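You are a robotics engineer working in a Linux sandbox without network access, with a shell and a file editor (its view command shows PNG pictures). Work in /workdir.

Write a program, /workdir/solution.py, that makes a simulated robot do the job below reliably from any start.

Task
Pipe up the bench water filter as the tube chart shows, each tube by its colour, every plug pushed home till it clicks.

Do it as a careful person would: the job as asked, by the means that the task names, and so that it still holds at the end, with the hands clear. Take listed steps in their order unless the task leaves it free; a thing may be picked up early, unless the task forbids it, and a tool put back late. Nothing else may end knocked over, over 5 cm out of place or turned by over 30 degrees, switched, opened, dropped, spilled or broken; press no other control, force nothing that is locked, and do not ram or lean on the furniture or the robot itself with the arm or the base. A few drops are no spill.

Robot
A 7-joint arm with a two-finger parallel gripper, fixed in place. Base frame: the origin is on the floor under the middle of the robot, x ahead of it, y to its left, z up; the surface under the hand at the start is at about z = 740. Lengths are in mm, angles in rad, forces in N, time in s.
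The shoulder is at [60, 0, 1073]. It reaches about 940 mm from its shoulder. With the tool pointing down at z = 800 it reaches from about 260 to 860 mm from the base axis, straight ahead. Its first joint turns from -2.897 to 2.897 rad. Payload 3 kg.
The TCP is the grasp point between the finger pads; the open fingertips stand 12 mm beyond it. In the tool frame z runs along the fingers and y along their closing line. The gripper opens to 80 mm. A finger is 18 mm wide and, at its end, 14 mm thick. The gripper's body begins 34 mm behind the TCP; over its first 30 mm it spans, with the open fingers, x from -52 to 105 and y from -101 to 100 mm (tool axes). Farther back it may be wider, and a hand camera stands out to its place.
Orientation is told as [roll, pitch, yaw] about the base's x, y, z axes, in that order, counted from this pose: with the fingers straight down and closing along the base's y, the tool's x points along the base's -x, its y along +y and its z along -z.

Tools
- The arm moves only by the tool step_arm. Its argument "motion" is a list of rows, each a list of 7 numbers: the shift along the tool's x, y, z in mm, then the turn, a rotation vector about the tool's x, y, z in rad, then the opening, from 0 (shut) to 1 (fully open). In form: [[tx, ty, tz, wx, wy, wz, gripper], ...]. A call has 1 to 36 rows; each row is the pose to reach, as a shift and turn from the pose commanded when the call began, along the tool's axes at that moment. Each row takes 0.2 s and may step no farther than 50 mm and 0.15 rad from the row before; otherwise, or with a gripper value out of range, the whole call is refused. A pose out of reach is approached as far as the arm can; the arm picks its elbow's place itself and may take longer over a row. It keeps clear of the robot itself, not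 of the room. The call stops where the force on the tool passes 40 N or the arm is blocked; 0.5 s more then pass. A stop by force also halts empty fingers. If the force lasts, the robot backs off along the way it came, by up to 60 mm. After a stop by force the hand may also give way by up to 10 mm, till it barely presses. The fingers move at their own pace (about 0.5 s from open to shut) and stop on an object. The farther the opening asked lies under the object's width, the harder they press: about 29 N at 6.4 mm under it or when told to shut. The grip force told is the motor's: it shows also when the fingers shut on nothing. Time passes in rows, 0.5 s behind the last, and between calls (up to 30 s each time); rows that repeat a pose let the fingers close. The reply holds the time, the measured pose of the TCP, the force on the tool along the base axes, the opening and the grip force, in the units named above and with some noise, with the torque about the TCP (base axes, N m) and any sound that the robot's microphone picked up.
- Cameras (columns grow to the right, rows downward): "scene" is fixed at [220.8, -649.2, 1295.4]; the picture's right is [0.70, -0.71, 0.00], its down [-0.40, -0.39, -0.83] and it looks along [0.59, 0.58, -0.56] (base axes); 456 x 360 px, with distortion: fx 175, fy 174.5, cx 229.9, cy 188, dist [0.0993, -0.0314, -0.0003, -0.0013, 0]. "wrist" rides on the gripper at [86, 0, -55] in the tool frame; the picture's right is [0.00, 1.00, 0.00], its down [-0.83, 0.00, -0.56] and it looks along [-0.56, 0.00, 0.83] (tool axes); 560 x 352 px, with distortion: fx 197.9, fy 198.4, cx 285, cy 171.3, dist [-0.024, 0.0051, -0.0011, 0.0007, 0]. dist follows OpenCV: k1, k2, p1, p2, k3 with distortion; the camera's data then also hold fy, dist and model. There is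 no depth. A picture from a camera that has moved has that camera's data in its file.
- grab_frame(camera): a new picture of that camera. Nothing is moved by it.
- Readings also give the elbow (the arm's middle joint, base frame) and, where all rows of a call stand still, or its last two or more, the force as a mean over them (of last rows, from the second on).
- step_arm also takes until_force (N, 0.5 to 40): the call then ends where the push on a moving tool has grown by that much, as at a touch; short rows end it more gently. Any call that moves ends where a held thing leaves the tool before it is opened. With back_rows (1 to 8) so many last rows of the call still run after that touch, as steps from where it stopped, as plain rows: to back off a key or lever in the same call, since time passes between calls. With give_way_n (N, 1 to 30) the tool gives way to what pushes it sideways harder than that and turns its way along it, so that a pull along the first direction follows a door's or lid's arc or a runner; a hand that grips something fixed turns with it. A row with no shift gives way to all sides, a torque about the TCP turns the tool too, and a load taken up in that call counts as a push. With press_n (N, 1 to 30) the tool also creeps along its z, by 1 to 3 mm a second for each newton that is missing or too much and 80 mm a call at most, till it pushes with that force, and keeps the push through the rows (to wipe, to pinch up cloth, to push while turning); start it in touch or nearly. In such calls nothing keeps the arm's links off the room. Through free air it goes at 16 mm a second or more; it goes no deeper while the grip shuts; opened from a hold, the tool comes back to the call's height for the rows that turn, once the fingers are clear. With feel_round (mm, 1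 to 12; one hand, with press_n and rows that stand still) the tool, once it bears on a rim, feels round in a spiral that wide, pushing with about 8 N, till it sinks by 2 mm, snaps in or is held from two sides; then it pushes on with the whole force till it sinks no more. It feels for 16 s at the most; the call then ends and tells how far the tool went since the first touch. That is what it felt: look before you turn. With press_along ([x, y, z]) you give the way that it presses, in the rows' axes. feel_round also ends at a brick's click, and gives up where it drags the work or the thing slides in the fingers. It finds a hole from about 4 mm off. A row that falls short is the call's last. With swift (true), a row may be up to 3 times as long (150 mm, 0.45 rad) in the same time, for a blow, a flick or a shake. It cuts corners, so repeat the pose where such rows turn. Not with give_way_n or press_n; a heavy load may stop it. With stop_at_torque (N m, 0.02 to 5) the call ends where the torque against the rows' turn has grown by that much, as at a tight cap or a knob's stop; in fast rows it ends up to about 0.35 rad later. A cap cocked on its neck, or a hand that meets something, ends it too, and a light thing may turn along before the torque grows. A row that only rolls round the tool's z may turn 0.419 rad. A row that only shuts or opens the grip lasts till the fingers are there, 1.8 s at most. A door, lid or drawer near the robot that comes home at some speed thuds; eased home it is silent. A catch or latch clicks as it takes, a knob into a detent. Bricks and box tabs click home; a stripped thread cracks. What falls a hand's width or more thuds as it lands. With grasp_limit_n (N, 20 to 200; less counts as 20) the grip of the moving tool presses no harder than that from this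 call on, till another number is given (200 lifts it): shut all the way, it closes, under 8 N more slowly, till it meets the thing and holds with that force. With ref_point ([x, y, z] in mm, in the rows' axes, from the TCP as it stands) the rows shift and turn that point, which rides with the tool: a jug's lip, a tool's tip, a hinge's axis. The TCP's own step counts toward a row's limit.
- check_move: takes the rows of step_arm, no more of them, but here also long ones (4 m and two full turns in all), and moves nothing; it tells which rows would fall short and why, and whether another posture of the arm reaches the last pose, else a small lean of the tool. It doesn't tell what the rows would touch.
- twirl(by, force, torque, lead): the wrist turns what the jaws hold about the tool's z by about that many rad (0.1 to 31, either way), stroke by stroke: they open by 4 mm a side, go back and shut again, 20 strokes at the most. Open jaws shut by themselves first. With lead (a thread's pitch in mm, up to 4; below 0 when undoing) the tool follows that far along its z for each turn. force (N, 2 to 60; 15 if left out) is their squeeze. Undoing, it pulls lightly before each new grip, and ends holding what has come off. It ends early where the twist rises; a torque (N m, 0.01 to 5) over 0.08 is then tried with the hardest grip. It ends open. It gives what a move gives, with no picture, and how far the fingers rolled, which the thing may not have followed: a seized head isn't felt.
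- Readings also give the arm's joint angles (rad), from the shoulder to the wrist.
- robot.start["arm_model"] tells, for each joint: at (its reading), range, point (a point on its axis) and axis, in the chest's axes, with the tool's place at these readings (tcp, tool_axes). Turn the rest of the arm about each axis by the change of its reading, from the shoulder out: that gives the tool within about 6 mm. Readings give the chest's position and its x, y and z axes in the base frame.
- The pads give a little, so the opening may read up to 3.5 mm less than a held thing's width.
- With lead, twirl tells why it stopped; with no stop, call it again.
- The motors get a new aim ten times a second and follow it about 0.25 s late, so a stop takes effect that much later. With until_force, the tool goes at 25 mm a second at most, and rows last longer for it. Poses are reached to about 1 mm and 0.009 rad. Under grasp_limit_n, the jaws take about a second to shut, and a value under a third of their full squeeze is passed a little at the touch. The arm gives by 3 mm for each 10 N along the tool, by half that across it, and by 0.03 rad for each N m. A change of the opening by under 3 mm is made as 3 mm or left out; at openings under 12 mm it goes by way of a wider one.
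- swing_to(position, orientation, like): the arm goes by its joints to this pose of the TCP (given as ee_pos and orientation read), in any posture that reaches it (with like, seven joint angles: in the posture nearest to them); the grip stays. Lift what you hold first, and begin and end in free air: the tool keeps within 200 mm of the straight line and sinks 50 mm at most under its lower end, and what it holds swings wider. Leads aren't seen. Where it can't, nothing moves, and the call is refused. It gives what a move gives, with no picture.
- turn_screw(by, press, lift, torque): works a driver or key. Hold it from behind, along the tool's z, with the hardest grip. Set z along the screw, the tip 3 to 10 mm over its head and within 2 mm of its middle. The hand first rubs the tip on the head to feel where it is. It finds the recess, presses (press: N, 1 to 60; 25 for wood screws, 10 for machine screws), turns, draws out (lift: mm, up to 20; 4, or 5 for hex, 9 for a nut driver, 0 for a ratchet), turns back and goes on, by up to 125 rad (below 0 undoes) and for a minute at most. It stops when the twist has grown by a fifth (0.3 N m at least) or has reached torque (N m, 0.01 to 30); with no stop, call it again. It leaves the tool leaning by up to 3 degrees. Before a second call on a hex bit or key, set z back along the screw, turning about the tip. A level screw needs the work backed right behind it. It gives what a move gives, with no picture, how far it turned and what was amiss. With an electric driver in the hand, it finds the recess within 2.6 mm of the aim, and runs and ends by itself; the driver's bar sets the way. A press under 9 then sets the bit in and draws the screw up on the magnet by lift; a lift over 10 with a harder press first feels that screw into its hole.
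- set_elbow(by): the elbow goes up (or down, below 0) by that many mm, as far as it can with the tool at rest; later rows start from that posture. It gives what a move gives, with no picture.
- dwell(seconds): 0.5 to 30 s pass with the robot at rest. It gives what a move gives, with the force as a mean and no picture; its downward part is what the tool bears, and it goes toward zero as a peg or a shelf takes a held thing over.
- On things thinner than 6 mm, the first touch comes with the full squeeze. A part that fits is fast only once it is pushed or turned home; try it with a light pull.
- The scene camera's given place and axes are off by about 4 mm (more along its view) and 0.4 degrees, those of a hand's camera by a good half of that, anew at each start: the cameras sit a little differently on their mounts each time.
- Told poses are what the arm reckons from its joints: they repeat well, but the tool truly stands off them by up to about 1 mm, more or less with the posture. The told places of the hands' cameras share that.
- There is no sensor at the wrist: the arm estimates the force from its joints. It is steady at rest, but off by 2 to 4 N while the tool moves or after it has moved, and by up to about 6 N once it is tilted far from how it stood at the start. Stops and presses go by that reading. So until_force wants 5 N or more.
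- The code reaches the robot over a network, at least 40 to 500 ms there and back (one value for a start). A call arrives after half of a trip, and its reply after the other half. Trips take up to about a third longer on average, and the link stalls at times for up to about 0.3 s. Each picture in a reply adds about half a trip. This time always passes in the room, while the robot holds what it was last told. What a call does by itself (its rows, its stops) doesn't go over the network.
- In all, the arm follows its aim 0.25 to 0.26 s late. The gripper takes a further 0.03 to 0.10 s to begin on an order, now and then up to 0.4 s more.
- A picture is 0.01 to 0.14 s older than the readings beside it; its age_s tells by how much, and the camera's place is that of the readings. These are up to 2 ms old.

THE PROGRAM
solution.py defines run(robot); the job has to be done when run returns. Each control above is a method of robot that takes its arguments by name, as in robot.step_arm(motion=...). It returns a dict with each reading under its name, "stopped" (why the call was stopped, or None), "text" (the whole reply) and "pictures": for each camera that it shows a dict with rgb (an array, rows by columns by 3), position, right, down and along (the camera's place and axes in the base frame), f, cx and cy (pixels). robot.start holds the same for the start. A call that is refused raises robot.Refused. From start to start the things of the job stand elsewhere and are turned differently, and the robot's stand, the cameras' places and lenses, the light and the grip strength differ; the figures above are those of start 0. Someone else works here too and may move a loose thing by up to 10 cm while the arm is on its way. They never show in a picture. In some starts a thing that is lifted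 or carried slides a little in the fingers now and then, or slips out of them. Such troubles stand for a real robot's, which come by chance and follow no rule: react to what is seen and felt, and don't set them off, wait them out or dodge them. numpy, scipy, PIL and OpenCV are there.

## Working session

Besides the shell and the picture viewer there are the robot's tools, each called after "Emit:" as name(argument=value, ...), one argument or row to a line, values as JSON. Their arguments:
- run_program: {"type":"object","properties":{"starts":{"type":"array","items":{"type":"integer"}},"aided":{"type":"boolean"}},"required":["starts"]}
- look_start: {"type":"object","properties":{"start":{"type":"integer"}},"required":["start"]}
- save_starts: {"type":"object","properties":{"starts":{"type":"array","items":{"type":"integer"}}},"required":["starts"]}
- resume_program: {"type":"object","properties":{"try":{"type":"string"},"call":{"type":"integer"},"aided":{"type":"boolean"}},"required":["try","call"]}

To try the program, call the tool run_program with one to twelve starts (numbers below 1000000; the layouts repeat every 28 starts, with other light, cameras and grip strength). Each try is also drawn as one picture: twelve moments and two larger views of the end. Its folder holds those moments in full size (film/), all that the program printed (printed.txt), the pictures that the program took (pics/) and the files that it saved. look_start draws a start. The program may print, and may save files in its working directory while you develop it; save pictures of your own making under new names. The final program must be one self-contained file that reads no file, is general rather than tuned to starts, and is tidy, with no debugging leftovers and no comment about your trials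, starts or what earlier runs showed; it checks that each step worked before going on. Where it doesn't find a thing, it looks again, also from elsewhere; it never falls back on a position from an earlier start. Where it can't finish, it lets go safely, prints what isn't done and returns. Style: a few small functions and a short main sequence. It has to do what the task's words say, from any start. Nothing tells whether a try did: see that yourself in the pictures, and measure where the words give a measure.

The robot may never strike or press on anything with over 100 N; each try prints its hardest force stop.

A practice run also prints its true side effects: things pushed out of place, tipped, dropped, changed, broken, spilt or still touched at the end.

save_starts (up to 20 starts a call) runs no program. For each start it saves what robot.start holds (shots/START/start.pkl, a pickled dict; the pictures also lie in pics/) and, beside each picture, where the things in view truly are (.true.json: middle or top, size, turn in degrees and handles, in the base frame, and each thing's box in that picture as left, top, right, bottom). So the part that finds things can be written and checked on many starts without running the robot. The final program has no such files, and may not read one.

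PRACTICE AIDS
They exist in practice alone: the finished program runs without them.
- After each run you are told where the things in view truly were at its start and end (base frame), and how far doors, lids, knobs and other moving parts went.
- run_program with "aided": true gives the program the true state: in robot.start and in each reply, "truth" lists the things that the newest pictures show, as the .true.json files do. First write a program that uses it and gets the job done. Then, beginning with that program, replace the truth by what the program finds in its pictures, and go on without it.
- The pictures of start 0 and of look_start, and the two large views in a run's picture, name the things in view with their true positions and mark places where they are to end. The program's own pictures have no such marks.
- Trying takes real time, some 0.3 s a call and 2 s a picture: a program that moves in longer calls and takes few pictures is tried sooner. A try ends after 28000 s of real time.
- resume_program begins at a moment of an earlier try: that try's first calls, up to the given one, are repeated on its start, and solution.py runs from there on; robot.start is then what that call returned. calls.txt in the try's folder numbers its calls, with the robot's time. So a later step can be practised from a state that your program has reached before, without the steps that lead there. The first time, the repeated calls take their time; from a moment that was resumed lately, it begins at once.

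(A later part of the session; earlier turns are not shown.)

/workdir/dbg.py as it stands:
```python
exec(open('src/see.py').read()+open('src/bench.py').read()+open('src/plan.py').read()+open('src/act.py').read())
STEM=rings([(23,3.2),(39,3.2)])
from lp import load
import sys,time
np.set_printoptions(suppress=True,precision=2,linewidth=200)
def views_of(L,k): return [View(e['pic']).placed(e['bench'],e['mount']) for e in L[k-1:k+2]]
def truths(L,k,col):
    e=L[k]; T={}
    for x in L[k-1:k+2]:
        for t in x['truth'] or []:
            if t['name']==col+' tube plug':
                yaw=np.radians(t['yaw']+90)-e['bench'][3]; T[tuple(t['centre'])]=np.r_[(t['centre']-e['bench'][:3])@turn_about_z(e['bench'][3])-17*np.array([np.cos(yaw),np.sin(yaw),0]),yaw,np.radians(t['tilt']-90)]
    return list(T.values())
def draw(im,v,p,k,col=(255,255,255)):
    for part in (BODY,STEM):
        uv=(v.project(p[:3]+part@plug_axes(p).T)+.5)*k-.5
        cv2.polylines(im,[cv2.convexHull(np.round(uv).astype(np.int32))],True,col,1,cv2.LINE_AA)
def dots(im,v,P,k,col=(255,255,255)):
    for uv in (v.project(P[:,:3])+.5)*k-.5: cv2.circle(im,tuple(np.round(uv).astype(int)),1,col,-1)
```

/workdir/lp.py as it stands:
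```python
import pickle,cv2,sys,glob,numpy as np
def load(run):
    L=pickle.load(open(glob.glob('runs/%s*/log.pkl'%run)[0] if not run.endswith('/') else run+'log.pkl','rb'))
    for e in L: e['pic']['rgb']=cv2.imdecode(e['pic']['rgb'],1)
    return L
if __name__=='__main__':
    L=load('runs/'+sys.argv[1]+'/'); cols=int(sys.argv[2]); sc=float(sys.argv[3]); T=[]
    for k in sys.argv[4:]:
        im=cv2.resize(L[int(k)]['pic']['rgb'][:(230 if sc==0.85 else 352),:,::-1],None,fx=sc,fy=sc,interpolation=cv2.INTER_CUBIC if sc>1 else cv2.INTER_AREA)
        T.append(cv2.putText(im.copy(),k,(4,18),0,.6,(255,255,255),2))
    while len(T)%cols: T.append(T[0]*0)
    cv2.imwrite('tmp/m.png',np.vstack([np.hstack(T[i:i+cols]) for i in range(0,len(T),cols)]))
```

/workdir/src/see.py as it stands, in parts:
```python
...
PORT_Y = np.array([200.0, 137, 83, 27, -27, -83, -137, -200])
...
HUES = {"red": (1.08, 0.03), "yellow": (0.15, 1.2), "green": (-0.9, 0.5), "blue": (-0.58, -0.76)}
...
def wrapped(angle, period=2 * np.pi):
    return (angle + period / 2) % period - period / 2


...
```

Emit:
run_program(
  starts=[0,1,2,3],
  aided=true,
)

```text
start 0: the program ran to its end; ended at 527 s after 324 calls; force stops 6, the hardest at 57 N; side effects: none; picture: runs/017_start0/film.png
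truly, at the start (base frame, mm): red tube middle [405.0, 173.0, 746.0]; red tube plug middle [486.0, 243.0, 748.0], turned -80.0 degrees; red tube plug middle [508.0, 144.0, 749.0], turned -75.0 degrees; yellow tube middle [485.0, 123.0, 744.0]; yellow tube plug middle [579.0, 179.0, 748.0], turned -89.0 degrees; yellow tube plug middle [580.0, 69.0, 748.0], turned -89.0 degrees; green tube middle [415.0, -6.0, 744.0]; green tube plug middle [523.0, 16.0, 748.0], turned -109.0 degrees; green tube plug middle [487.0, -89.0, 748.0], turned -109.0 degrees; blue tube middle [419.0, -336.0, 744.0]; blue tube plug middle [491.0, -253.0, 748.0], turned -71.0 degrees; blue tube plug middle [526.0, -358.0, 748.0], turned -71.0 degrees
truly, at the end (base frame, mm): red tube middle [558.0, 61.0, 799.0]; red tube plug middle [621.0, 150.0, 780.0], turned -89.0 degrees; red tube plug middle [620.0, -23.0, 780.0], turned -90.0 degrees; yellow tube middle [531.0, 11.0, 777.0]; yellow tube plug middle [621.0, 87.0, 780.0], turned -90.0 degrees; yellow tube plug middle [619.0, -77.0, 780.0], turned -91.0 degrees; green tube middle [531.0, -50.0, 777.0]; green tube plug middle [621.0, 33.0, 780.0], turned -89.0 degrees; green tube plug middle [621.0, -133.0, 780.0], turned -90.0 degrees; blue tube middle [526.0, -218.0, 770.0]; blue tube plug middle [621.0, -187.0, 780.0], turned -91.0 degrees; blue tube plug middle [621.0, -250.0, 780.0], turned -90.0 degrees
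Looking again: the plug slipped out or its tube is caught
Looking again: something lies under the fingers
Looking again: something lies under the fingers
Looking again: something lies under the fingers
All eight plugs have clicked home.

start 1: the program ran to its end; ended at 1152 s after 635 calls; force stops 1, the hardest at 58 N; side effects: none; picture: runs/017_start1/film.png
truly, at the start (base frame, mm): red tube middle [342.0, 339.0, 744.0]; red tube plug middle [321.0, 446.0, 748.0], turned -19.0 degrees; red tube plug middle [425.0, 409.0, 748.0], turned -19.0 degrees; yellow tube middle [503.0, 296.0, 744.0]; yellow tube plug middle [511.0, 408.0, 748.0], turned -36.0 degrees; yellow tube plug middle [615.0, 328.0, 748.0], turned -46.0 degrees; green tube middle [510.0, 265.0, 746.0]; green tube plug middle [584.0, 333.0, 748.0], turned -76.0 degrees; green tube plug middle [605.0, 279.0, 748.0], turned -50.0 degrees; blue tube middle [647.0, 160.0, 744.0]; blue tube plug middle [724.0, 237.0, 748.0], turned -75.0 degrees; blue tube plug middle [752.0, 131.0, 748.0], turned -75.0 degrees
truly, at the end (base frame, mm): red tube middle [438.0, 456.0, 767.0]; red tube plug middle [439.0, 580.0, 780.0], turned -44.0 degrees; red tube plug middle [561.0, 458.0, 780.0], turned -46.0 degrees; yellow tube middle [478.0, 414.0, 770.0]; yellow tube plug middle [484.0, 536.0, 780.0], turned -44.0 degrees; yellow tube plug middle [599.0, 420.0, 780.0], turned -46.0 degrees; green tube middle [517.0, 374.0, 772.0]; green tube plug middle [522.0, 497.0, 780.0], turned -44.0 degrees; green tube plug middle [639.0, 380.0, 780.0], turned -45.0 degrees; blue tube middle [662.0, 182.0, 765.0]; blue tube plug middle [721.0, 298.0, 780.0], turned -46.0 degrees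; blue tube plug middle [578.0, 190.0, 750.0], turned -157.0 degrees
Looking again: the plug did not click
Looking again: the fingers did not get a clean hold
Looking again: the plug did not click
Looking again: the plug did not click
Looking again: the tube slipped out or is caught
Looking again: the tube slipped out or is caught
Looking again: the plug did not click
Looking again: the plug slipped out or its tube is caught
Looking again: the tube slipped out or is caught
Looking again: the tube slipped out or is caught
Looking again: the plug did not click
Looking again: the tube slipped out or is caught
Looking again: the plug is not where it was seen
Looking again: the plug is not where it was seen
Looking again: the tube slipped out or is caught
Looking again: the fingers did not get a clean hold
Looking again: the plug is not where it was seen
Looking again: the plug has slid in the fingers
Looking again: the plug is not where it was seen
Looking again: the plug is not where it was seen
Not home: blue (port 7 from the left)

start 2: the program ran to its end; ended at 1050 s after 604 calls; force stops 0; side effects: none; picture: runs/017_start2/film.png
truly, at the start (base frame, mm): red tube middle [295.0, 273.0, 746.0]; red tube plug middle [316.0, 378.0, 748.0], turned -41.0 degrees; red tube plug middle [392.0, 314.0, 749.0], turned -36.0 degrees; yellow tube middle [367.0, 303.0, 744.0]; yellow tube plug middle [424.0, 396.0, 748.0], turned -61.0 degrees; yellow tube plug middle [477.0, 300.0, 748.0], turned -61.0 degrees; green tube middle [492.0, 120.0, 744.0]; green tube plug middle [495.0, 230.0, 748.0], turned -32.0 degrees; green tube plug middle [589.0, 173.0, 748.0], turned -31.0 degrees; blue tube middle [623.0, 27.0, 744.0]; blue tube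 plug middle [648.0, 133.0, 748.0], turned -43.0 degrees; blue tube plug middle [728.0, 58.0, 748.0], turned -43.0 degrees
truly, at the end (base frame, mm): red tube middle [402.0, 350.0, 768.0]; red tube plug middle [526.0, 352.0, 780.0], turned -46.0 degrees; yellow tube middle [442.0, 308.0, 770.0]; yellow tube plug middle [448.0, 430.0, 780.0], turned -45.0 degrees; yellow tube plug middle [564.0, 314.0, 780.0], turned -46.0 degrees; green tube middle [482.0, 269.0, 772.0]; green tube plug middle [486.0, 391.0, 780.0], turned -44.0 degrees; green tube plug middle [604.0, 274.0, 780.0], turned -45.0 degrees; blue tube middle [601.0, 142.0, 769.0]; blue tube plug middle [642.0, 236.0, 780.0], turned -45.0 degrees; blue tube plug middle [686.0, 191.0, 780.0], turned -44.0 degrees; tube chart middle [749.0, 631.0, 903.0], turned -43.0 degrees
Looking again: the plug did not click
Looking again: the tube slipped out or is caught
Looking again: the tube slipped out or is caught
Looking again: the plug did not click
Looking again: the tube slipped out or is caught
Looking again: the tube slipped out or is caught
Looking again: the tube slipped out or is caught
Looking again: the tube slipped out or is caught
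Looking again: the tube slipped out or is caught
Looking again: the tube slipped out or is caught
Looking again: the tube slipped out or is caught
Looking again: the tube slipped out or is caught
Looking again: the tube slipped out or is caught
Looking again: the tube slipped out or is caught
Looking again: the tube slipped out or is caught
Looking again: the tube slipped out or is caught
Looking again: the tube slipped out or is caught
Looking again: the tube slipped out or is caught
Looking again: something lies under the fingers
Looking again: something lies under the fingers
Looking again: something lies under the fingers
All eight plugs have clicked home.

start 3: the program ran to its end; ended at 1083 s after 583 calls; force stops 0; side effects: none; picture: runs/017_start3/film.png
truly, at the start (base frame, mm): red tube middle [305.0, 414.0, 745.0]; red tube plug middle [359.0, 513.0, 748.0], turned -58.0 degrees; red tube plug middle [416.0, 405.0, 749.0], turned -65.0 degrees; yellow tube middle [427.0, 378.0, 744.0]; yellow tube plug middle [420.0, 487.0, 748.0], turned -27.0 degrees; yellow tube plug middle [519.0, 438.0, 748.0], turned -27.0 degrees; green tube middle [541.0, 253.0, 744.0]; green tube plug middle [554.0, 362.0, 748.0], turned -37.0 degrees; green tube plug middle [642.0, 296.0, 748.0], turned -37.0 degrees; blue tube middle [613.0, 135.0, 744.0]; blue tube plug middle [662.0, 233.0, 748.0], turned -56.0 degrees; blue tube plug middle [723.0, 141.0, 748.0], turned -56.0 degrees
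truly, at the end (base frame, mm): red tube middle [438.0, 457.0, 768.0]; red tube plug middle [439.0, 580.0, 780.0], turned -45.0 degrees; red tube plug middle [561.0, 458.0, 780.0], turned -46.0 degrees; yellow tube middle [478.0, 414.0, 770.0]; yellow tube plug middle [483.0, 535.0, 780.0], turned -44.0 degrees; yellow tube plug middle [599.0, 420.0, 780.0], turned -46.0 degrees; green tube middle [517.0, 375.0, 773.0]; green tube plug middle [522.0, 498.0, 780.0], turned -44.0 degrees; green tube plug middle [639.0, 380.0, 780.0], turned -44.0 degrees; blue tube middle [634.0, 247.0, 767.0]; blue tube plug middle [677.0, 342.0, 780.0], turned -45.0 degrees; blue tube plug middle [720.0, 296.0, 780.0], turned -45.0 degrees
Looking again: the plug did not click
Looking again: the tube slipped out or is caught
Looking again: the tube slipped out or is caught
Looking again: the tube slipped out or is caught
Looking again: the tube slipped out or is caught
Looking again: the tube slipped out or is caught
Looking again: the tube slipped out or is caught
Looking again: the tube slipped out or is caught
Looking again: the tube slipped out or is caught
Looking again: the tube slipped out or is caught
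Looking again: the tube slipped out or is caught
Looking again: the tube slipped out or is caught
Looking again: the tube slipped out or is caught
Looking again: the tube slipped out or is caught
Looking again: the tube slipped out or is caught
Looking again: the tube slipped out or is caught
Looking again: the tube slipped out or is caught
Looking again: the tube slipped out or is caught
Looking again: the tube slipped out or is caught
Looking again: the tube slipped out or is caught
Looking again: the tube slipped out or is caught
Looking again: the tube slipped out or is caught
Looking again: the tube slipped out or is caught
Looking again: the tube slipped out or is caught
Looking again: the tube slipped out or is caught
Looking again: the tube slipped out or is caught
Looking again: the tube slipped out or is caught
Looking again: the tube slipped out or is caught
Not home: blue (port 8 from the left)
```

```bash
cd /workdir && cat > lg.py <<'E'
import sys,re
t=open('runs/%s/log.txt'%sys.argv[1]).read().split('\n'); a=int(sys.argv[2]); b=int(sys.argv[3]); r=-1
for l in t:
    if l.startswith('update'): r+=1
    if a<=r<b and not re.match(r'\s+#\d+ pic',l) and not l.startswith('fit_plug'):
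        l=l.replace("{'until_force': ",'{u').replace('stopped in row ','ST').replace('the force on the tool changed by as much as was asked','touch')
        print(re.sub(r'\s+',' ',l).replace('[ ','[')[:int(sys.argv[4]) if len(sys.argv)>4 else 150])
E
python lg.py 017_start3 0 9
```

```text
update filled [] pic 8 r (-127,212,8,-0.2) (-163,97,10,-0.4) | y(cov) (-102,141,7,0.3) (-67,36,8,0.3) | g (-96,-39,8,0.1) (-82,-148,9,0.1) | b (-111,-
choose red([-163.24 96.92 9.57 -0.36 -0.07], 3)
 #25 t39 to [-156.2 95.9 15. ] at [-155.9 96.9 19.4] F [-2.7 -0.7 3.6] w 31.3 0.0 {u6} ST7: touch 
 #26 t41 to [-155.9 96.9 19.4] at [-156.3 96.8 19.5] F [-0.6 1.6 1.4] w 15.4 28.6 
pick [8.79 -0. 8.46 -0.26]
 #27 t42 to [-155.9 96.9 70. ] at [-156.3 95.8 69.6] F [-0.6 0.3 -2.3] w 15.4 29.0 
 #28 t44 to [-140. 77. 70.] at [-140. 76.4 69. ] F [-2.8 0.5 -1.2] w 15.4 28.8 
 #29 t45 to [-130. 27. 70.] at [-130.1 26.5 69.9] F [-1.5 0.8 -1.6] w 15.4 28.6 
 #30 t47 to [-62. 27. 70.] at [-62.4 26.3 69.5] F [-2.3 0.2 -1.4] w 15.4 29.3 
seen_in_hand [-68.86 26.23 57.99 -0. 0.03] true [-69.82 25.64 58.99 -0. 0.02]
 #32 t49 to [-39.9 27. 52. ] at [-40.5 26.7 51.1] F [-1.5 0.8 -0.5] w 15.4 29.3 {u8} 
 #33 t52 to [-22.9 27. 52. ] at [-25.1 28.1 52. ] F [-8.3 3.3 0.3] w 15.4 28.8 {u8} 
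 #34 t56 to [-9.9 28.1 52. ] at [-14.4 28.2 51.1] F [-25. 4.1 1.7] w 15.4 28.9 {u25} snap 
push_home ok
 #36 t59 to [-14.4 28.2 115. ] at [-8.4 26.2 115.8] F [-0.8 1.3 -1.6] w 30.2 0.0 NOT .616, 0.421] elbow: [314.9, 78.0, 1261.9] joints allow a turn abo
update filled [3] pic 13 r (-127,173,9,0.9) | y(cov) (-102,133,8,0.3) (-67,36,8,0.3) | g (-96,-39,8,0.1) (-82,-148,9,0.1) | b (-111,-201,10,-0.2) (-13
plan_grasp yellow [-67. 36.] (0.819, [-61.84 42.33 15. ], 32)
choose red([-127.35 173.22 8.68 0.86 -0.07], 0)
 #47 t79 to [-122.8 180.4 15. ] at [-122.7 181. 14.8] F [-0.9 0.8 0.2] w 30.2 0.1 {u6} 
 #48 t81 to [-122.8 180.4 15. ] at [-122.8 180.7 14.8] F [-1.1 0.9 0.1] w 15.4 29.4 
pick [8.71 -0. 4.56 -0.26]
 #49 t84 to [-122.8 180.4 70. ] at [-122.8 180.6 69.9] F [-0.8 0.2 -1.3] w 15.4 28.8 {u10} 
 #50 t87 to [-62. 200. 70.] at [-61.4 199.9 69.8] F [-2.2 -0.1 0.2] w 15.4 29.3 {u10} 
seen_in_hand [-68.71 199.88 63.76 -0. 0.04] true [-67.35 198.88 63.69 -0. 0.03]
 #52 t90 to [-39.3 200. 46.5] at [-39.1 200.2 46.8] F [-1.8 0.1 -1.3] w 15.4 29.3 {u8} 
 #53 t92 to [-22.3 200. 46.5] at [-23.6 201.3 46.7] F [-5.6 1.5 -0.3] w 15.4 29.3 {u8} 
 #54 t96 to [-9.3 201.3 46.7] at [-16. 201.2 45.9] F [-26.2 -1.4 4.5] w 15.4 28.7 {u25} snap 
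push_home ok
 #56 t100 to [-16. 201.2 115. ] at [-7.9 199.9 115.8] F [-0.4 0.5 0.1] w 30.4 0.0 NOT 588, 0.567] elbow: [255.0, 173.0, 1269.1] joints allow a turn ab
update filled [0, 3] pic 18 y (-102,133,8,0.3 B) (-66,36,8,0.4 B) | g (-96,-39,9,0.1) (-82,-148,9,0.1) | b (-111,-200,10,-0.2) (-133,-308,9,-0.2)
choose blue([-111.24 -200.39 9.84 -0.22 0. ], 6)
 #67 t117 to [-106.4 -200.2 15.7] at [-104.8 -199.9 16.1] F [0.2 0.6 -1.2] w 30.4 0.0 {u6} 
 #68 t118 to [-104.8 -199.9 16.1] at [-105. -199.9 16.1] F [0.2 0.9 -1.3] w 15.2 29.5 
pick [9.7 -0. 4.03 -0.26]
 #69 t120 to [-104.8 -199.9 70. ] at [-105.3 -200.1 70.4] F [0.1 0.2 -2. ] w 15.2 28.9 
 #70 t121 to [-140. -187. 70.] at [-141.6 -187.1 70. ] F [-1.1 0.1 -1.9] w 15.2 29.1 
 #71 t123 to [-130. -137. 70.] at [-131.2 -137.4 70. ] F [-0.8 0.5 -1.5] w 15.2 29.0 
 #72 t124 to [-62. -137. 70.] at [-62.5 -137.1 69.9] F [-1.3 -0.1 -2.1] w 15.2 29.0 
seen_in_hand [-70.8 -137.1 63.15 -0. 0.03] true [-68.73 -138.41 62.28 -0. 0. ]
 #74 t127 to [-38.3 -137. 47.2] at [-38.9 -136.9 47. ] F [-1.4 1.1 -1.3] w 15.2 28.7 {u8} 
 #75 t129 to [-21.3 -137. 47.2] at [-31.7 -137.6 47.9] F [-0.8 1.3 -0.1] w 15.2 28.6 {u8} ST6: touch 
 #76 t133 to [-31.7 -137.6 47.9] at [-25. -135.9 50. ] F [0.6 0.7 -1.4] w 15.2 28.9 {'press_n': 10, 'feel_round': 5} ST4: it sank and bears again, or 
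 #77 t137 to [-8.3 -135.9 50. ] at [-16.3 -136. 48.4] F [-22.3 4.6 3.6] w 15.4 28.7 {u25} snap 
push_home ok
 #79 t140 to [-16.3 -136. 115. ] at [-9.7 -135.7 116.7] F [-0.5 0.2 -1. ] w 30.4 0.0 NOT 0.55, -0.202] elbow: [306.0, 87.1, 1270.0] joints allow a tur
update filled [0, 3, 6] pic 23 y (-102,133,8,0.3 B) (-67,36,8,0.4 B) | g(cov) (-96,-39,9,0.1) (-82,-148,10,0.1) | b (-120,-290,9,-0.8)
plan_grasp green [-82. -148.] (1.723, [-74.36 -151.22 15.62], 32)
choose blue([-119.71 -290.27 8.77 -0.84 -0.03], 7)
 #90 t160 to [-114.6 -293.5 15. ] at [-113.3 -294.2 15.5] F [-0.8 -0.3 0. ] w 30.4 0.1 {u6} 
 #91 t162 to [-114.6 -293.5 15. ] at [-113.5 -294.2 15.5] F [-0.8 -0.5 0. ] w 15.8 28.8 
pick [9.83 -0. 4.77 -0.26]
 #92 t165 to [-114.6 -293.5 70. ] at [-114. -293.7 70.1] F [-0.2 -0.1 -2.9] w 15.8 28.7 {u10} 
 #93 t170 to [-62. -200. 70.] at [-61.6 -200.2 70.1] F [-1.1 0. -1.4] w 15.8 29.1 {u10} 
seen_in_hand [-70.07 -200.26 62.44 0. 0.03] true [-70.26 -202.34 62.69 0.02 0.03]
 #95 t173 to [-38.1 -200. 48. ] at [-37.9 -199.8 47.6] F [-1.7 -0.1 -0.4] w 15.8 29.0 {u8} 
 #96 t175 to [-21.1 -200. 48. ] at [-22.7 -199.4 47.1] F [-7.4 1.6 0.4] w 15.7 28.9 {u8} 
 #97 t179 to [-8.1 -199.4 47.1] at [-14.1 -198.9 45.7] F [-26.9 6.3 4.4] w 15.4 29.7 {u25} 
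 #99 t183 to [-53. -200. 42.] at [-45.8 -201.5 43.6] F [0.1 -0.1 0. ] w 26.3 0.0 NOT .586, -0.138] elbow: [347.0, 40.0, 1224.9] joints allow a turn ab
 #101 t188 to [-28. -201.5 43.6] at [-40.3 -201.2 43.1] F [-5.2 2.2 1. ] w 8.9 1.0 {u33} ST16: touch; t 
push_from_behind done
SETBACK in push_home the plug did not click
update filled [0, 3, 6] pic 28 y (-102,133,8,0.3 B) (-66,36,8,0.4 B) | g(cov) (-96,-39,9,0.1) (-82,-148,10,0.1) | b 
plan_grasp green [-82. -148.] (1.228, [-74.3 -151.07 16.09], 32)
choose blue(None, None)
resting_place [-133.99 -296.76 0. -0.9 ]
plan_drag ([-63.72 -202.39 40. ], [-149.43 -278.42 40. ])
 #112 t209 to [-63.7 -202.4 40. ] at [-63.1 -201.6 39.6] F [-1. 2.1 0.7] w 25.8 0.0 {u6} 
 #113 t211 to [-63.7 -202.4 40. ] at [-63. -201.6 39.8] F [-1. 1.6 0.8] w 5.2 29.1 
 #114 t212 to [-78.7 -202.4 40. ] at [-64.2 -201.4 41.4] F [3. 0.4 -1. ] w 5.2 29.0 {u10} ST2: touch 
 #115 t213 to [-64.2 -201.4 40. ] at [-63.9 -201.5 39.6] F [3.6 -0.6 0. ] w 5.2 28.9 {u6} 
SETBACK in draw_clear the tube slipped out or is caught
update filled [0, 3, 6] pic 31 y (-102,133,8,0.3 B) (-66,36,8,0.4 B) | g(cov) (-96,-39,8,0.1) (-82,-148,9,0.1) | b 
plan_grasp green [-82. -148.] (1.161, [-74.33 -151.22 15. ], 32)
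choose yellow(None, None)
resting_place [-185. 130.39 0. 0. ]
plan_drag ([-211.22 42.34 13.5 ], [-308.66 78.1 13.5 ])
 #126 t235 to [-211.2 42.3 13.5] at [-210.7 42.1 13.3] F [-0.6 1.1 -0.2] w 26.2 0.1 {u6} 
 #127 t237 to [-211.2 42.3 13.5] at [-210.7 42.1 13.4] F [-0.5 1.2 -0.1] w 5.2 28.6 
 #128 t238 to [-226.2 42.3 32. ] at [-225.2 42.1 32.1] F [-0.8 0.5 -2.3] w 5.2 28.7 {u10} 
 #129 t243 to [-308.7 78.1 32. ] at [-308.4 78.4 32.6] F [-0.2 0.5 -1.4] w 5.2 28.8 {u10} 
 #130 t244 to [-308.7 78.1 13.5] at [-308. 78.3 13.1] F [-0.6 0.7 0.4] w 5.2 29.8 {u6} 
draw_clear ok
update filled [0, 3, 6] pic 34 y (-175,131,7,0.0) (-200,-15,8,-0.3) | g(cov) (-96,-39,9,0.1) (-82,-148,10,0.1) | b 
plan_grasp green [-82. -148.] (1.196, [-74.16 -151.14 15.68], 32)
choose yellow([-175.02 131.44 7.17 0.02 0.02], 1)
 #143 t268 to [-168.6 132.9 15. ] at [-167.4 133. 15. ] F [-1.5 0.9 -0.8] w 33.2 0.1 {u6} 
 #144 t270 to [-168.6 132.9 15. ] at [-167.4 133.1 15.2] F [-1.5 0.8 -0.8] w 15.4 28.3 
pick [10.06 -0. 5.56 -0.26]
 #145 t271 to [-168.6 132.9 70. ] at [-168.2 133.4 70.3] F [-1.4 0.6 -0.6] w 15.4 28.9 
 #146 t272 to [-140. 87. 70.] at [-139.3 87. 69.8] F [-0.3 0.1 -1.5] w 15.4 28.7 
 #147 t274 to [-130. 137. 70.] at [-129.3 136.6 70.5] F [-1.1 -0.1 0.2] w 15.4 29.1 
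 #148 t275 to [-62. 137. 70.] at [-61. 136.6 69.6] F [-0.6 0.3 -1.9] w 15.4 29.0 
seen_in_hand [-69.3 136.61 62.79 -0. 0.04] true [-68.19 135.95 63.58 -0. -0.02]
 #150 t278 to [-38.3 137. 47.2] at [-37.2 137. 47.1] F [-1.6 0. -1.6] w 15.4 29.3 {u8} 
 #151 t280 to [-21.3 137. 47.2] at [-23. 138.3 48.8] F [5. 1.6 -1.2] w 15.4 28.7 {u8} ST9: touch 
 #152 t284 to [-8.3 138.3 48.8] at [-15.3 137.9 47.5] F [-18.5 1.2 2.8] w 15.4 29.3 {u25} snap 
push_home ok
update filled [0, 1, 3, 6] pic 39 y (-175,-21,8,-1.0) | g(cov) (-96,-39,9,0.1) (-82,-148,9,0.1) | b 
plan_grasp green [-82. -148.] (1.358, [-74.18 -151.1 15.53], 32)
choose yellow([-175.25 -21.25 8.27 -1.04 0.07], 4)
 #165 t307 to [-171.5 -25. 15. ] at [-171.9 -23.9 14.9] F [-3. 0.4 4.7] w 30.4 0.1 {u6} 
 #166 t308 to [-171.5 -25. 15. ] at [-171.4 -24.6 14.9] F [-0.9 -1.3 1.8] w 15.6 28.9 
pick [8.13 -0. 4.35 -0.26]
 #167 t311 to [-171.5 -25. 70. ] at [-172.1 -24. 69.2] F [-0.3 0.1 -2. ] w 15.6 29.4 {u10} 
 #168 t317 to [-62. -27. 70.] at [-62. -26.9 69.1] F [-1.6 -0.1 -1.1] w 15.5 28.6 {u10} 
seen_in_hand [-68.75 -26.9 63.01 -0. 0.03] true [-67.08 -28.1 63.17 -0. -0.05]
 #170 t319 to [-40. -27. 46.6] at [-40.2 -26.5 45.5] F [-0.2 1.2 -0.2] w 15.5 28.7 {u8} 
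 #171 t321 to [-23. -27. 46.6] at [-33.3 -27. 45.4] F [-1.1 1.6 -0.6] w 15.5 29.1 {u8} ST6: touch 
 #172 t326 to [-33.3 -27. 45.4] at [-27.9 -25.9 49.2] F [-2.9 0.6 -0.3] w 15.4 29.1 {'press_n': 10, 'feel_round': 5} ST4: it sank and bears again, or 
 #173 t330 to [-10. -25.9 49.2] at [-16.9 -25.8 46.9] F [-25.1 3.2 1.8] w 15.4 28.7 {u25} snap 
push_home ok
 #175 t333 to [-16.9 -25.8 115. ] at [-10.8 -26.2 116.3] F [-1.5 0.8 -1.8] w 30.4 0.0 NOT elbow: [319.0, 60.0, 1261.9] joints allow a turn about the t
update filled [0, 1, 3, 4, 6] pic 44 g(cov) (-97,-39,8,0.1) (-82,-148,9,0.1) | b 
plan_grasp green [-97. -39.] (0.911, [-89.54 -42.39 15. ], 32)
plan_grasp green [-82. -148.] (1.333, [-74.62 -151.28 15.37], 32)
choose blue(None, None)
resting_place [-175.11 -289.34 0. -1.2 ]
plan_drag ([-79.69 -206.38 36. ], [-200.53 -258.73 36. ])
 #184 t351 to [-79.7 -206.4 36. ] at [-79.6 -206.4 37.2] F [-0.3 1.1 0.1] w 26.3 0.1 {u6} 
 #185 t353 to [-79.7 -206.4 36. ] at [-79.7 -206.2 37.2] F [-0.8 1.6 0.2] w 5.0 28.5 
 #186 t354 to [-94.7 -206.4 36. ] at [-81.3 -204.4 38.1] F [4.2 0.5 -1.2] w 5.0 29.2 {u10} ST2: touch 
 #187 t355 to [-81.3 -204.4 36. ] at [-81.1 -205.4 36. ] F [4.1 1.8 0.7] w 5.0 29.2 {u6} 
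SETBACK in draw_clear the tube slipped out or is caught
```

```bash
cd /workdir && sed -n 95,103p runs/017_start3/calls.txt | cut -c1-300; for s in 1 2; do echo == $s; grep -B7 "did not click" runs/017_start$s/log.txt | grep -v " pic \|fit_plug" | sed "s/stopped in row /ST/; s/the force on the tool changed by as much as was asked/touch/; s/  */ /g" | cut -c1-130; done; grep -B3 "snap" runs/017_start2/log.txt | tail -6 | cut -c1-150
```

```text
95 172.8 s step_arm
96 175.3 s step_arm
97 179.1 s step_arm
98 181.1 s step_arm
99 182.7 s step_arm
100 184.4 s step_arm
101 188.4 s step_arm
102 190.4 s step_arm
103 191.9 s step_arm
== 1
seen_in_hand [ -69.18 -200.32 62.72 -0. 0.04] true [ -69.94 -198.89 62.4 -0. 0.03]
 #74 t118 to [ -38.6 -200. 48.4] at [ -37.7 -200.3 48.7] F [-2.1 0.2 0.2] w 15.0 45.5 {'until_force': 8} 
 #75 t120 to [ -21.6 -200. 48.4] at [ -24.3 -200.1 48.5] F [ 1.8 -1.8 0.6] w 15.0 45.0 {'until_force': 8} ST9: touch 
 #76 t124 to [ -8.6 -200.1 48.5] at [ -19.1 -200.4 48.4] F [-4.2 -1.4 0.2] w 15.0 44.5 {'until_force': 25} ST15: touch; t 
 #80 t134 to [ -28. -200. 42.] at [ -41.8 -200.5 41.1] F [-5.1 -1. 2.7] w 8.2 0.5 {'until_force': 33} ST24: touch; t 
push_from_behind done
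SETBACK in push_home the plug did not click
--
seen_in_hand [-69.79 82.77 63.04 -0. 0.04] true [-70.59 83.24 63.29 -0. -0.02]
 #112 t184 to [-38.8 83. 46. ] at [-38. 82.8 44.5] F [-2.5 0.4 0.9] w 15.3 45.1 {'until_force': 8} 
 #113 t186 to [-21.8 82.8 44.5] at [-31.2 82.7 44.5] F [-1.3 -0.6 0.7] w 15.3 44.6 {'until_force': 8} ST7: touch 
 #114 t191 to [-31.2 82.7 44.5] at [-23.9 82.8 47.8] F [-1.7 -1. -0.1] w 15.3 44.9 {'press_n': 10, 'feel_round': 5} ST4: it sank a
 #115 t194 to [-8.8 82.8 47.8] at [-19.9 82.9 47.1] F [-4. -1.3 0.5] w 15.3 45.1 {'until_force': 25} ST14: touch; t 
 #119 t204 to [-28. 83. 42.] at [-43.6 82.6 40.7] F [-5.4 -1. 1.1] w 8.5 0.1 {'until_force': 33} ST22: touch; t 
push_from_behind done
SETBACK in push_home the plug did not click
--
seen_in_hand [-69.22 137.13 64.59 -0.01 0.04] true [-70.57 138.69 64.29 -0.02 -0.02]
 #154 t258 to [-39.4 137. 46.8] at [-39.3 137.1 47.9] F [-2.8 -1.9 1.9] w 15.0 45.1 {'until_force': 8} 
 #155 t260 to [-22.4 137. 46.8] at [-29.7 137.5 47.7] F [-5.7 -1.6 4.1] w 15.0 44.9 {'until_force': 8} ST8: touch 
 #156 t263 to [-29.7 137.5 47.7] at [-24.4 137.5 49.2] F [-3.3 -1.6 0. ] w 15.0 45.0 {'press_n': 10, 'feel_round': 5} ST4: it sank
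 #157 t266 to [ -9.4 137.5 49.2] at [-22.1 137. 48.9] F [-3.7 -1.8 0.2] w 15.0 44.7 {'until_force': 25} ST11: touch; t 
 #161 t275 to [-28. 137. 42.] at [-46. 136.9 40.7] F [-6.1 -2.8 0.8] w 8.2 0.0 {'until_force': 33} ST19: touch; t 
push_from_behind done
SETBACK in push_home the plug did not click
--
seen_in_hand [-69.69 -27.58 60.65 -0.01 0.04] true [-67.02 -26.36 58.48 -0. -0.09]
 #260 t453 to [-39.4 -27. 49.3] at [-40.3 -26.9 49.1] F [-3.1 -1.6 2.8] w 15.0 45.5 {'until_force': 8} 
 #261 t455 to [-22.4 -27. 49.3] at [-35.1 -27.1 48.5] F [-4.2 -0.1 1.4] w 15.0 45.3 {'until_force': 8} ST6: touch 
 #262 t472 to [-35.1 -27.1 48.5] at [-29.6 -27.7 55.7] F [-14.4 6.9 3.9] w 15.0 45.2 {'press_n': 10, 'feel_round': 5} [4.2, 3.6, 7
SETBACK in push_home the plug did not click
--
seen_in_hand [ -70.03 -136.47 63.02 -0.01 0.04] true [ -70.64 -135.96 63.29 -0. -0.02]
 #442 t790 to [ -38.7 -137. 47.2] at [ -38.7 -136.4 46.7] F [-2. -1.4 1. ] w 15.3 45.4 {'until_force': 8} 
 #443 t792 to [ -21.7 -137. 47.2] at [ -28.5 -136.7 48.4] F [-3. -1.1 2.8] w 15.3 44.7 {'until_force': 8} ST8: touch 
 #444 t801 to [ -28.5 -136.7 48.4] at [ -22.3 -136.5 47.9] F [-4. -1.8 1.7] w 15.3 44.9 {'press_n': 10, 'feel_round': 5} ST4: it s
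 #445 t804 to [ -8.7 -136.5 47.9] at [ -22.2 -136.5 47.9] F [-4.2 -1.8 1.8] w 15.3 45.2 {'until_force': 25} ST9: touch 
 #449 t812 to [ -28. -137. 42.] at [ -46.6 -137.7 41. ] F [-5. -1.8 3.1] w 8.5 0.3 {'until_force': 33} ST18: touch; t 
push_from_behind done
SETBACK in push_home the plug did not click
== 2
seen_in_hand [ -70.1 -200.74 62.67 -0. 0.03] true [ -71.88 -200.61 63.85 -0. 0.03]
 #96 t165 to [ -39.2 -200. 47.5] at [ -39.8 -199.3 47.3] F [1.1 0.1 0.6] w 15.6 30.5 {'until_force': 8} 
 #97 t168 to [ -22.2 -200. 47.5] at [ -24.6 -199.6 46.6] F [-4.6 0.8 0.8] w 15.6 31.2 {'until_force': 8} 
 #98 t172 to [ -9.2 -199.6 46.6] at [ -15.7 -199.6 45.3] F [-21.8 3.3 3.1] w 15.4 30.8 {'until_force': 25} 
 #100 t175 to [ -53. -200. 42.] at [ -44.9 -200.2 42.8] F [ 1.3 -0.3 1.2] w 26.4 0.0 NOT 447, -0.833] elbow: [296.0, 106.9, 1272.1
 #102 t181 to [ -28. -200.2 42.8] at [ -41. -200.8 42.9] F [-5.1 0.8 2.8] w 8.9 0.3 {'until_force': 33} ST17: touch; t 
push_from_behind done
SETBACK in push_home the plug did not click
--
seen_in_hand [-69.81 -83.07 62.45 -0.01 0.04] true [-71.15 -82.82 63.15 0.02 0.02]
 #247 t426 to [-39.3 -83. 46.9] at [-39.9 -83. 45.9] F [1.7 1.6 0.7] w 16.1 31.2 {'until_force': 8} 
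 #248 t429 to [-22.3 -83. 46.9] at [-24.6 -83. 46.5] F [0.8 2.6 0.9] w 15.8 31.4 {'until_force': 8} ST9: touch 
 #249 t433 to [ -9.3 -83. 46.5] at [-14.9 -82.5 44.9] F [-17.4 5.4 2.7] w 15.4 31.2 {'until_force': 25} 
 #251 t436 to [-53. -83. 42.] at [-47.4 -84.2 42.3] F [2.7 0.6 1.3] w 26.4 0.1 NOT 787, 0.443] elbow: [336.9, -115.0, 1200.9] join
 #253 t442 to [-28. -84.2 42.3] at [-40.5 -84.3 42.7] F [-4.1 2.1 2.6] w 8.9 0.6 {'until_force': 33} ST18: touch; t 
push_from_behind done
SETBACK in push_home the plug did not click
  #567 t984 to [  -8.5 -199.7   47.7] at [ -16.5 -199.6   46.9] F [-16.6   5.2   4.3] w 15.4 31.3 {'until_force': 25}  snap  
--
seen_in_hand [-68.08 -82.66  62.97   0.     0.04] true [-69.74 -82.52  64.15  -0.     0.02]
  #600 t1041 to [-39.2 -83.   47.9] at [-38.9 -82.2  48. ] F [-0.2 -0.2  1.6] w 16.1 31.1 {'until_force': 8}    
  #601 t1043 to [-22.2 -83.   47.9] at [-23.3 -82.8  47.9] F [-5.1  0.1  2.1] w 16.1 31.2 {'until_force': 8}    
  #602 t1047 to [ -9.2 -83.   47.9] at [-13.4 -82.5  46.5] F [-15.1   1.5   1.7] w 15.4 31.3 {'until_force': 25}  snap  
```

```bash
cd /workdir && grep -h "pop" runs/017_start*/log.txt | cut -c1-170; echo; grep -B1 -h "snap" runs/017_start1/log.txt runs/017_start0/log.txt| sed "s/stopped in row /ST/; s/the force on the tool changed by as much as was asked/touch/; s/  */ /g" | grep -v "^--" | cut -c1-140; cat > t16.py <<'E'
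exec(open('dbg.py').read())
import re
for run in sys.argv[1:]:
    L=load('runs/%s/'%run); ks=[int(k) for k in re.findall(r'update filled .* pic (\d+)',open('runs/%s/log.txt'%run).read())]; last=None
    for k in ks:
        T=[t for c in HUES for t in truths(L,k,c) if t[2]>33 and t[0]>-40]
        s=' '.join('%d:%.1f,%.1f,%.1f,%.0f,%.0f'%(abs(PORT_Y-t[1]).argmin(),t[0],t[1]-PORT_Y[abs(PORT_Y-t[1]).argmin()],t[2],*np.degrees([wrapped(t[3]),t[4]])) for t in sorted(T,key=lambda t:-t[1]))
        new=[w for w in s.split() if w not in (last or '')]
        if new: print(run,k,*new)
        last=s
E
python t16.py 017_start2 017_start3 017_start1
```

```text
 #33 t46 to [-22.7 27. 48. ] at [-24.6 26.4 48.3] F [-7.8 -0.9 2.4] w 15.0 45.2 {'until_force': 8} 
 #34 t50 to [-9.7 26.4 48.3] at [-14.8 26.7 47.1] F [-25.5 0.2 8.2] w 15.0 44.6 {'until_force': 25} snap 
 #53 t85 to [-22.2 200. 47.9] at [-23.7 200. 49. ] F [-4.2 -0.6 0.6] w 15.3 45.0 {'until_force': 8} ST9: touch 
 #54 t89 to [ -9.2 200. 49. ] at [-14.2 200. 48.1] F [-18.2 -0.7 3.6] w 15.3 45.4 {'until_force': 25} snap 
 #241 t418 to [-23.4 137. 47.3] at [-27.6 136.8 46.9] F [-2.4 -1.6 0.5] w 15.0 45.1 {'until_force': 8} ST9: touch 
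 #242 t422 to [-10.4 136.8 46.9] at [-17.2 136.8 47.1] F [-4.5 -1.1 3.3] w 15.0 44.7 {'until_force': 25} ST18: touch; t snap 
 #286 t516 to [ -8.9 -27.4 47.4] at [-19.7 -27.5 46.9] F [-2.2 -1.8 4.2] w 15.3 44.7 {'until_force': 25} ST15: touch; t 
 #290 t527 to [-28. -27. 42.] at [-40. -26.6 39.7] F [-2.8 -1.8 1.7] w 8.2 0.0 {'until_force': 33} ST26: touch; t snap 
 #356 t638 to [-22.4 83. 47.7] at [-23.5 82.7 48.9] F [-8.6 -1.9 5.5] w 15.0 44.9 {'until_force': 8} 
 #357 t642 to [-9.4 82.7 48.9] at [-15.2 82.9 47.5] F [-28.5 -2.9 6.7] w 15.0 45.0 {'until_force': 25} snap 
 #376 t674 to [-21.9 -83. 47.2] at [-23.1 -83.5 47.9] F [-4.2 -0.4 0.9] w 15.6 44.5 {'until_force': 8} ST9: touch 
 #377 t678 to [ -8.9 -83.5 47.9] at [-16.1 -83.3 46.5] F [-3.7 -3.3 1.3] w 15.3 45.0 {'until_force': 25} ST15: touch; t snap 
 #484 t872 to [ -22.3 -200. 46.4] at [ -24.9 -199.8 47.4] F [-5.4 -2. 3.9] w 15.0 45.3 {'until_force': 8} ST9: touch 
 #485 t876 to [ -9.3 -199.8 47.4] at [ -18.4 -200. 47.4] F [-8.2 -0.4 4.9] w 15.0 45.3 {'until_force': 25} ST16: touch; t snap 
 #34 t44 to [-32.3 26.8 46.5] at [-23.8 28. 47.6] F [ 0.3 -1.3 0.6] w 15.2 29.2 {'press_n': 10, 'feel_round': 5} ST4: it sank and bears agai
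 #35 t48 to [-9.2 28. 47.6] at [-17.2 27.7 46.6] F [-0.2 0.3 0.7] w 15.2 29.2 {'until_force': 25} ST15: touch; t snap 
 #56 t90 to [ -9.6 200.4 52.1] at [-21. 200.3 51.3] F [-0.2 -0.3 -0.8] w 15.2 29.1 {'until_force': 25} ST13: touch; t 
 #60 t100 to [-28. 200. 42.] at [-36.9 200.8 41.8] F [-27. -3.2 3.8] w 6.0 0.0 {'until_force': 33} snap 
 #81 t129 to [ -22.4 -137. 47.6] at [ -25. -137.4 47.4] F [ 2.9 -1.2 0. ] w 15.2 28.5 {'until_force': 8} ST9: touch 
 #82 t132 to [ -9.4 -137.4 47.4] at [ -15.8 -137.5 47.5] F [-19.6 -2. 3.9] w 15.2 28.7 {'until_force': 25} snap 
 #101 t166 to [ -22. -200. 48.] at [ -22.6 -200.5 47.4] F [-5. -1.3 1.8] w 15.8 29.0 {'until_force': 8} 
 #102 t169 to [ -9. -200. 48.] at [ -13.9 -200.7 46.6] F [-21.3 0.8 2.7] w 15.5 28.9 {'until_force': 25} snap 
 #140 t233 to [-28.8 137.3 46.6] at [-20.7 137.1 47.5] F [ 0.2 -0.4 -1. ] w 15.2 29.4 {'press_n': 10, 'feel_round': 5} ST4: it sank and bear
 #141 t236 to [ -9.4 137.1 47.5] at [-14.8 137.3 47.3] F [-17. -2.7 1.3] w 15.2 28.8 {'until_force': 25} snap 
 #236 t378 to [ -9.2 -27.3 46.6] at [-15.2 -27.4 45.7] F [-18.1 0.3 1. ] w 15.8 29.6 {'until_force': 25} 
 #240 t388 to [-28. -27.5 42. ] at [-39.8 -26.9 41.9] F [-3.1 0.3 1.5] w 7.8 1.1 {'until_force': 33} ST20: touch; t snap 
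 #277 t449 to [-9.4 83.4 48.9] at [-20.6 83.4 47.9] F [-0. -0.8 -0.1] w 15.2 28.6 {'until_force': 25} ST16: touch; t 
 #281 t459 to [-28. 83. 42.] at [-38.3 83.5 41.2] F [-4.9 -0.7 0.8] w 8.2 0.0 {'until_force': 33} ST26: touch; t snap 
 #315 t513 to [-22.6 -83. 48.7] at [-26.7 -82.6 48. ] F [ 2.2 -0. -0.7] w 15.8 28.6 {'until_force': 8} ST9: touch 
 #316 t517 to [ -9.6 -82.6 48. ] at [-16.2 -82.6 47.3] F [-18.9 2.1 -0.3] w 15.5 29.6 {'until_force': 25} snap 
017_start2 13 3:-23.0,0.8,40.4,-0,-1
017_start2 18 0:-24.4,0.3,40.4,-0,0 3:-23.0,1.1,40.4,-1,0
017_start2 23 6:-23.1,0.7,40.4,-0,0
017_start2 28 7:-25.2,0.8,40.4,-0,1
017_start2 39 4:-23.8,0.0,40.4,1,-1 7:-25.2,0.8,40.4,-0,1
017_start2 42 4:-23.8,0.3,40.4,-0,0
017_start2 47 0:-24.4,0.0,40.4,1,0 1:-23.0,1.1,40.4,-0,0 4:-23.1,1.0,40.4,-0,0
017_start2 55 2:-23.0,1.3,40.4,-0,-1 4:-23.1,1.3,40.4,-1,0
017_start2 60 2:-23.0,-0.4,40.4,1,0 5:-25.2,1.5,40.4,-1,1
017_start2 63 5:-25.2,1.2,40.4,-0,1
017_start2 66 5:-25.2,1.5,40.4,-1,1
017_start2 69 5:-25.9,2.2,40.4,-1,1
017_start2 78 5:-25.9,2.5,40.4,-2,1
017_start2 81 7:-25.2,0.5,40.4,1,1
017_start2 87 7:-25.9,-0.2,40.4,1,1
017_start2 90 5:-26.6,1.5,40.4,-1,0
017_start2 96 5:-26.6,1.8,40.4,-2,0
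017_start2 99 7:-25.2,0.5,40.4,1,1
017_start2 102 5:-30.1,2.8,40.4,-3,0
017_start2 105 6:-23.1,0.4,40.4,1,0
017_start2 108 4:-23.1,1.3,40.4,-1,1
017_start2 112 0:-24.4,0.0,40.4,1,1 4:-23.1,1.0,40.4,-0,2
017_start2 119 6:-23.1,0.7,40.4,-0,0
017_start2 122 2:-23.7,0.3,40.4,1,0 4:-23.1,1.3,40.4,-1,2
017_start2 130 7:-23.8,0.5,40.4,1,0
017_start2 133 2:-23.7,0.6,40.4,-0,0 3:-23.0,1.1,40.4,-1,1 4:-23.1,1.3,40.4,-1,1
017_start3 13 3:-23.2,-0.0,40.3,-0,-1
017_start3 18 0:-22.1,0.2,40.3,-0,0 3:-23.2,-0.0,40.3,-0,0
017_start3 23 6:-23.5,-0.1,40.3,-0,-1
017_start3 28 6:-23.5,0.2,40.3,-1,0 7:-25.0,-0.7,40.3,-0,1
017_start3 31 7:-25.7,-0.0,40.3,-0,1
017_start3 34 3:-23.1,0.3,40.3,-1,0
017_start3 39 0:-22.8,-0.5,40.3,-0,0 1:-23.6,-0.4,40.3,-0,-1
017_start3 44 1:-23.6,-0.7,40.3,1,0 4:-22.6,-0.5,40.3,-0,-1
017_start3 47 7:-25.0,-1.0,40.3,1,1
017_start3 52 2:-22.3,-0.2,40.3,-0,-1 4:-23.3,0.5,40.3,-1,1
017_start3 57 2:-22.3,-0.5,40.3,1,0 5:-23.4,-0.6,40.3,1,1
017_start3 69 6:-23.5,0.2,40.3,-1,1
017_start3 72 7:-25.7,-0.3,40.3,1,1
017_start3 75 7:-25.7,-0.0,40.3,-0,1
017_start3 78 6:-23.5,-0.1,40.3,-0,1 7:-25.7,0.3,40.3,-1,1
017_start3 81 7:-25.7,-0.0,40.3,-0,1
017_start3 84 7:-25.7,-0.3,40.3,1,1
017_start3 87 6:-23.5,-0.4,40.3,1,1 7:-25.7,-0.0,40.3,-0,1
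017_start3 90 6:-23.5,-0.1,40.3,-0,1 7:-26.4,-1.0,40.3,1,1
017_start3 93 7:-25.7,-0.3,40.3,1,1
017_start3 96 7:-26.4,-1.0,40.3,1,1
017_start3 99 7:-25.7,-0.3,40.3,1,1
017_start3 114 7:-26.4,-1.0,40.3,1,1
017_start3 120 6:-23.5,-0.4,40.3,1,1
017_start3 126 6:-24.2,-1.1,40.3,1,0
017_start3 129 6:-23.5,-0.4,40.3,1,0
017_start1 13 3:-25.3,1.1,40.0,-0,-1
017_start1 18 0:-26.0,1.3,40.0,-0,-1 3:-25.3,1.4,40.0,-1,0
017_start1 23 7:-26.8,0.4,40.0,-0,1
017_start1 31 0:-25.3,0.3,40.0,1,0 2:-28.9,0.9,39.0,-0,2
017_start1 34 2:-28.9,0.9,40.0,-0,1
017_start1 39 1:-31.7,0.7,39.0,-0,2
017_start1 42 7:-26.8,2.1,40.0,-1,1
017_start1 45 3:-25.3,1.4,40.0,-1,1
017_start1 48 7:-26.8,0.4,40.0,-0,-1
017_start1 56 1:-24.6,0.7,40.0,-0,-1
017_start1 61 0:-25.3,0.3,40.0,1,1 1:-24.6,0.7,40.0,-0,0 2:-28.9,1.2,40.0,-1,1
017_start1 66 1:-24.6,0.4,40.0,1,0 4:-24.7,0.3,40.0,1,1
017_start1 69 4:-25.4,1.3,40.0,-0,1
017_start1 81 2:-24.6,0.9,40.0,-0,-1 4:-25.4,1.6,40.0,-1,1
017_start1 86 2:-24.6,0.9,40.0,-0,0 5:-25.4,0.8,40.0,-0,0
017_start1 89 7:-27.5,1.4,40.0,-1,0
017_start1 92 7:-34.6,3.4,40.0,-3,1
017_start1 100 6:-31.0,1.3,39.0,-1,2
017_start1 108 7:-25.4,0.4,40.0,-0,-1
017_start1 111 7:-24.7,1.1,40.0,-0,0
017_start1 122 2:-25.3,-0.1,40.0,1,0 7:-25.4,0.4,40.0,-0,1
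017_start1 134 7:-25.4,2.1,40.0,-1,1
```

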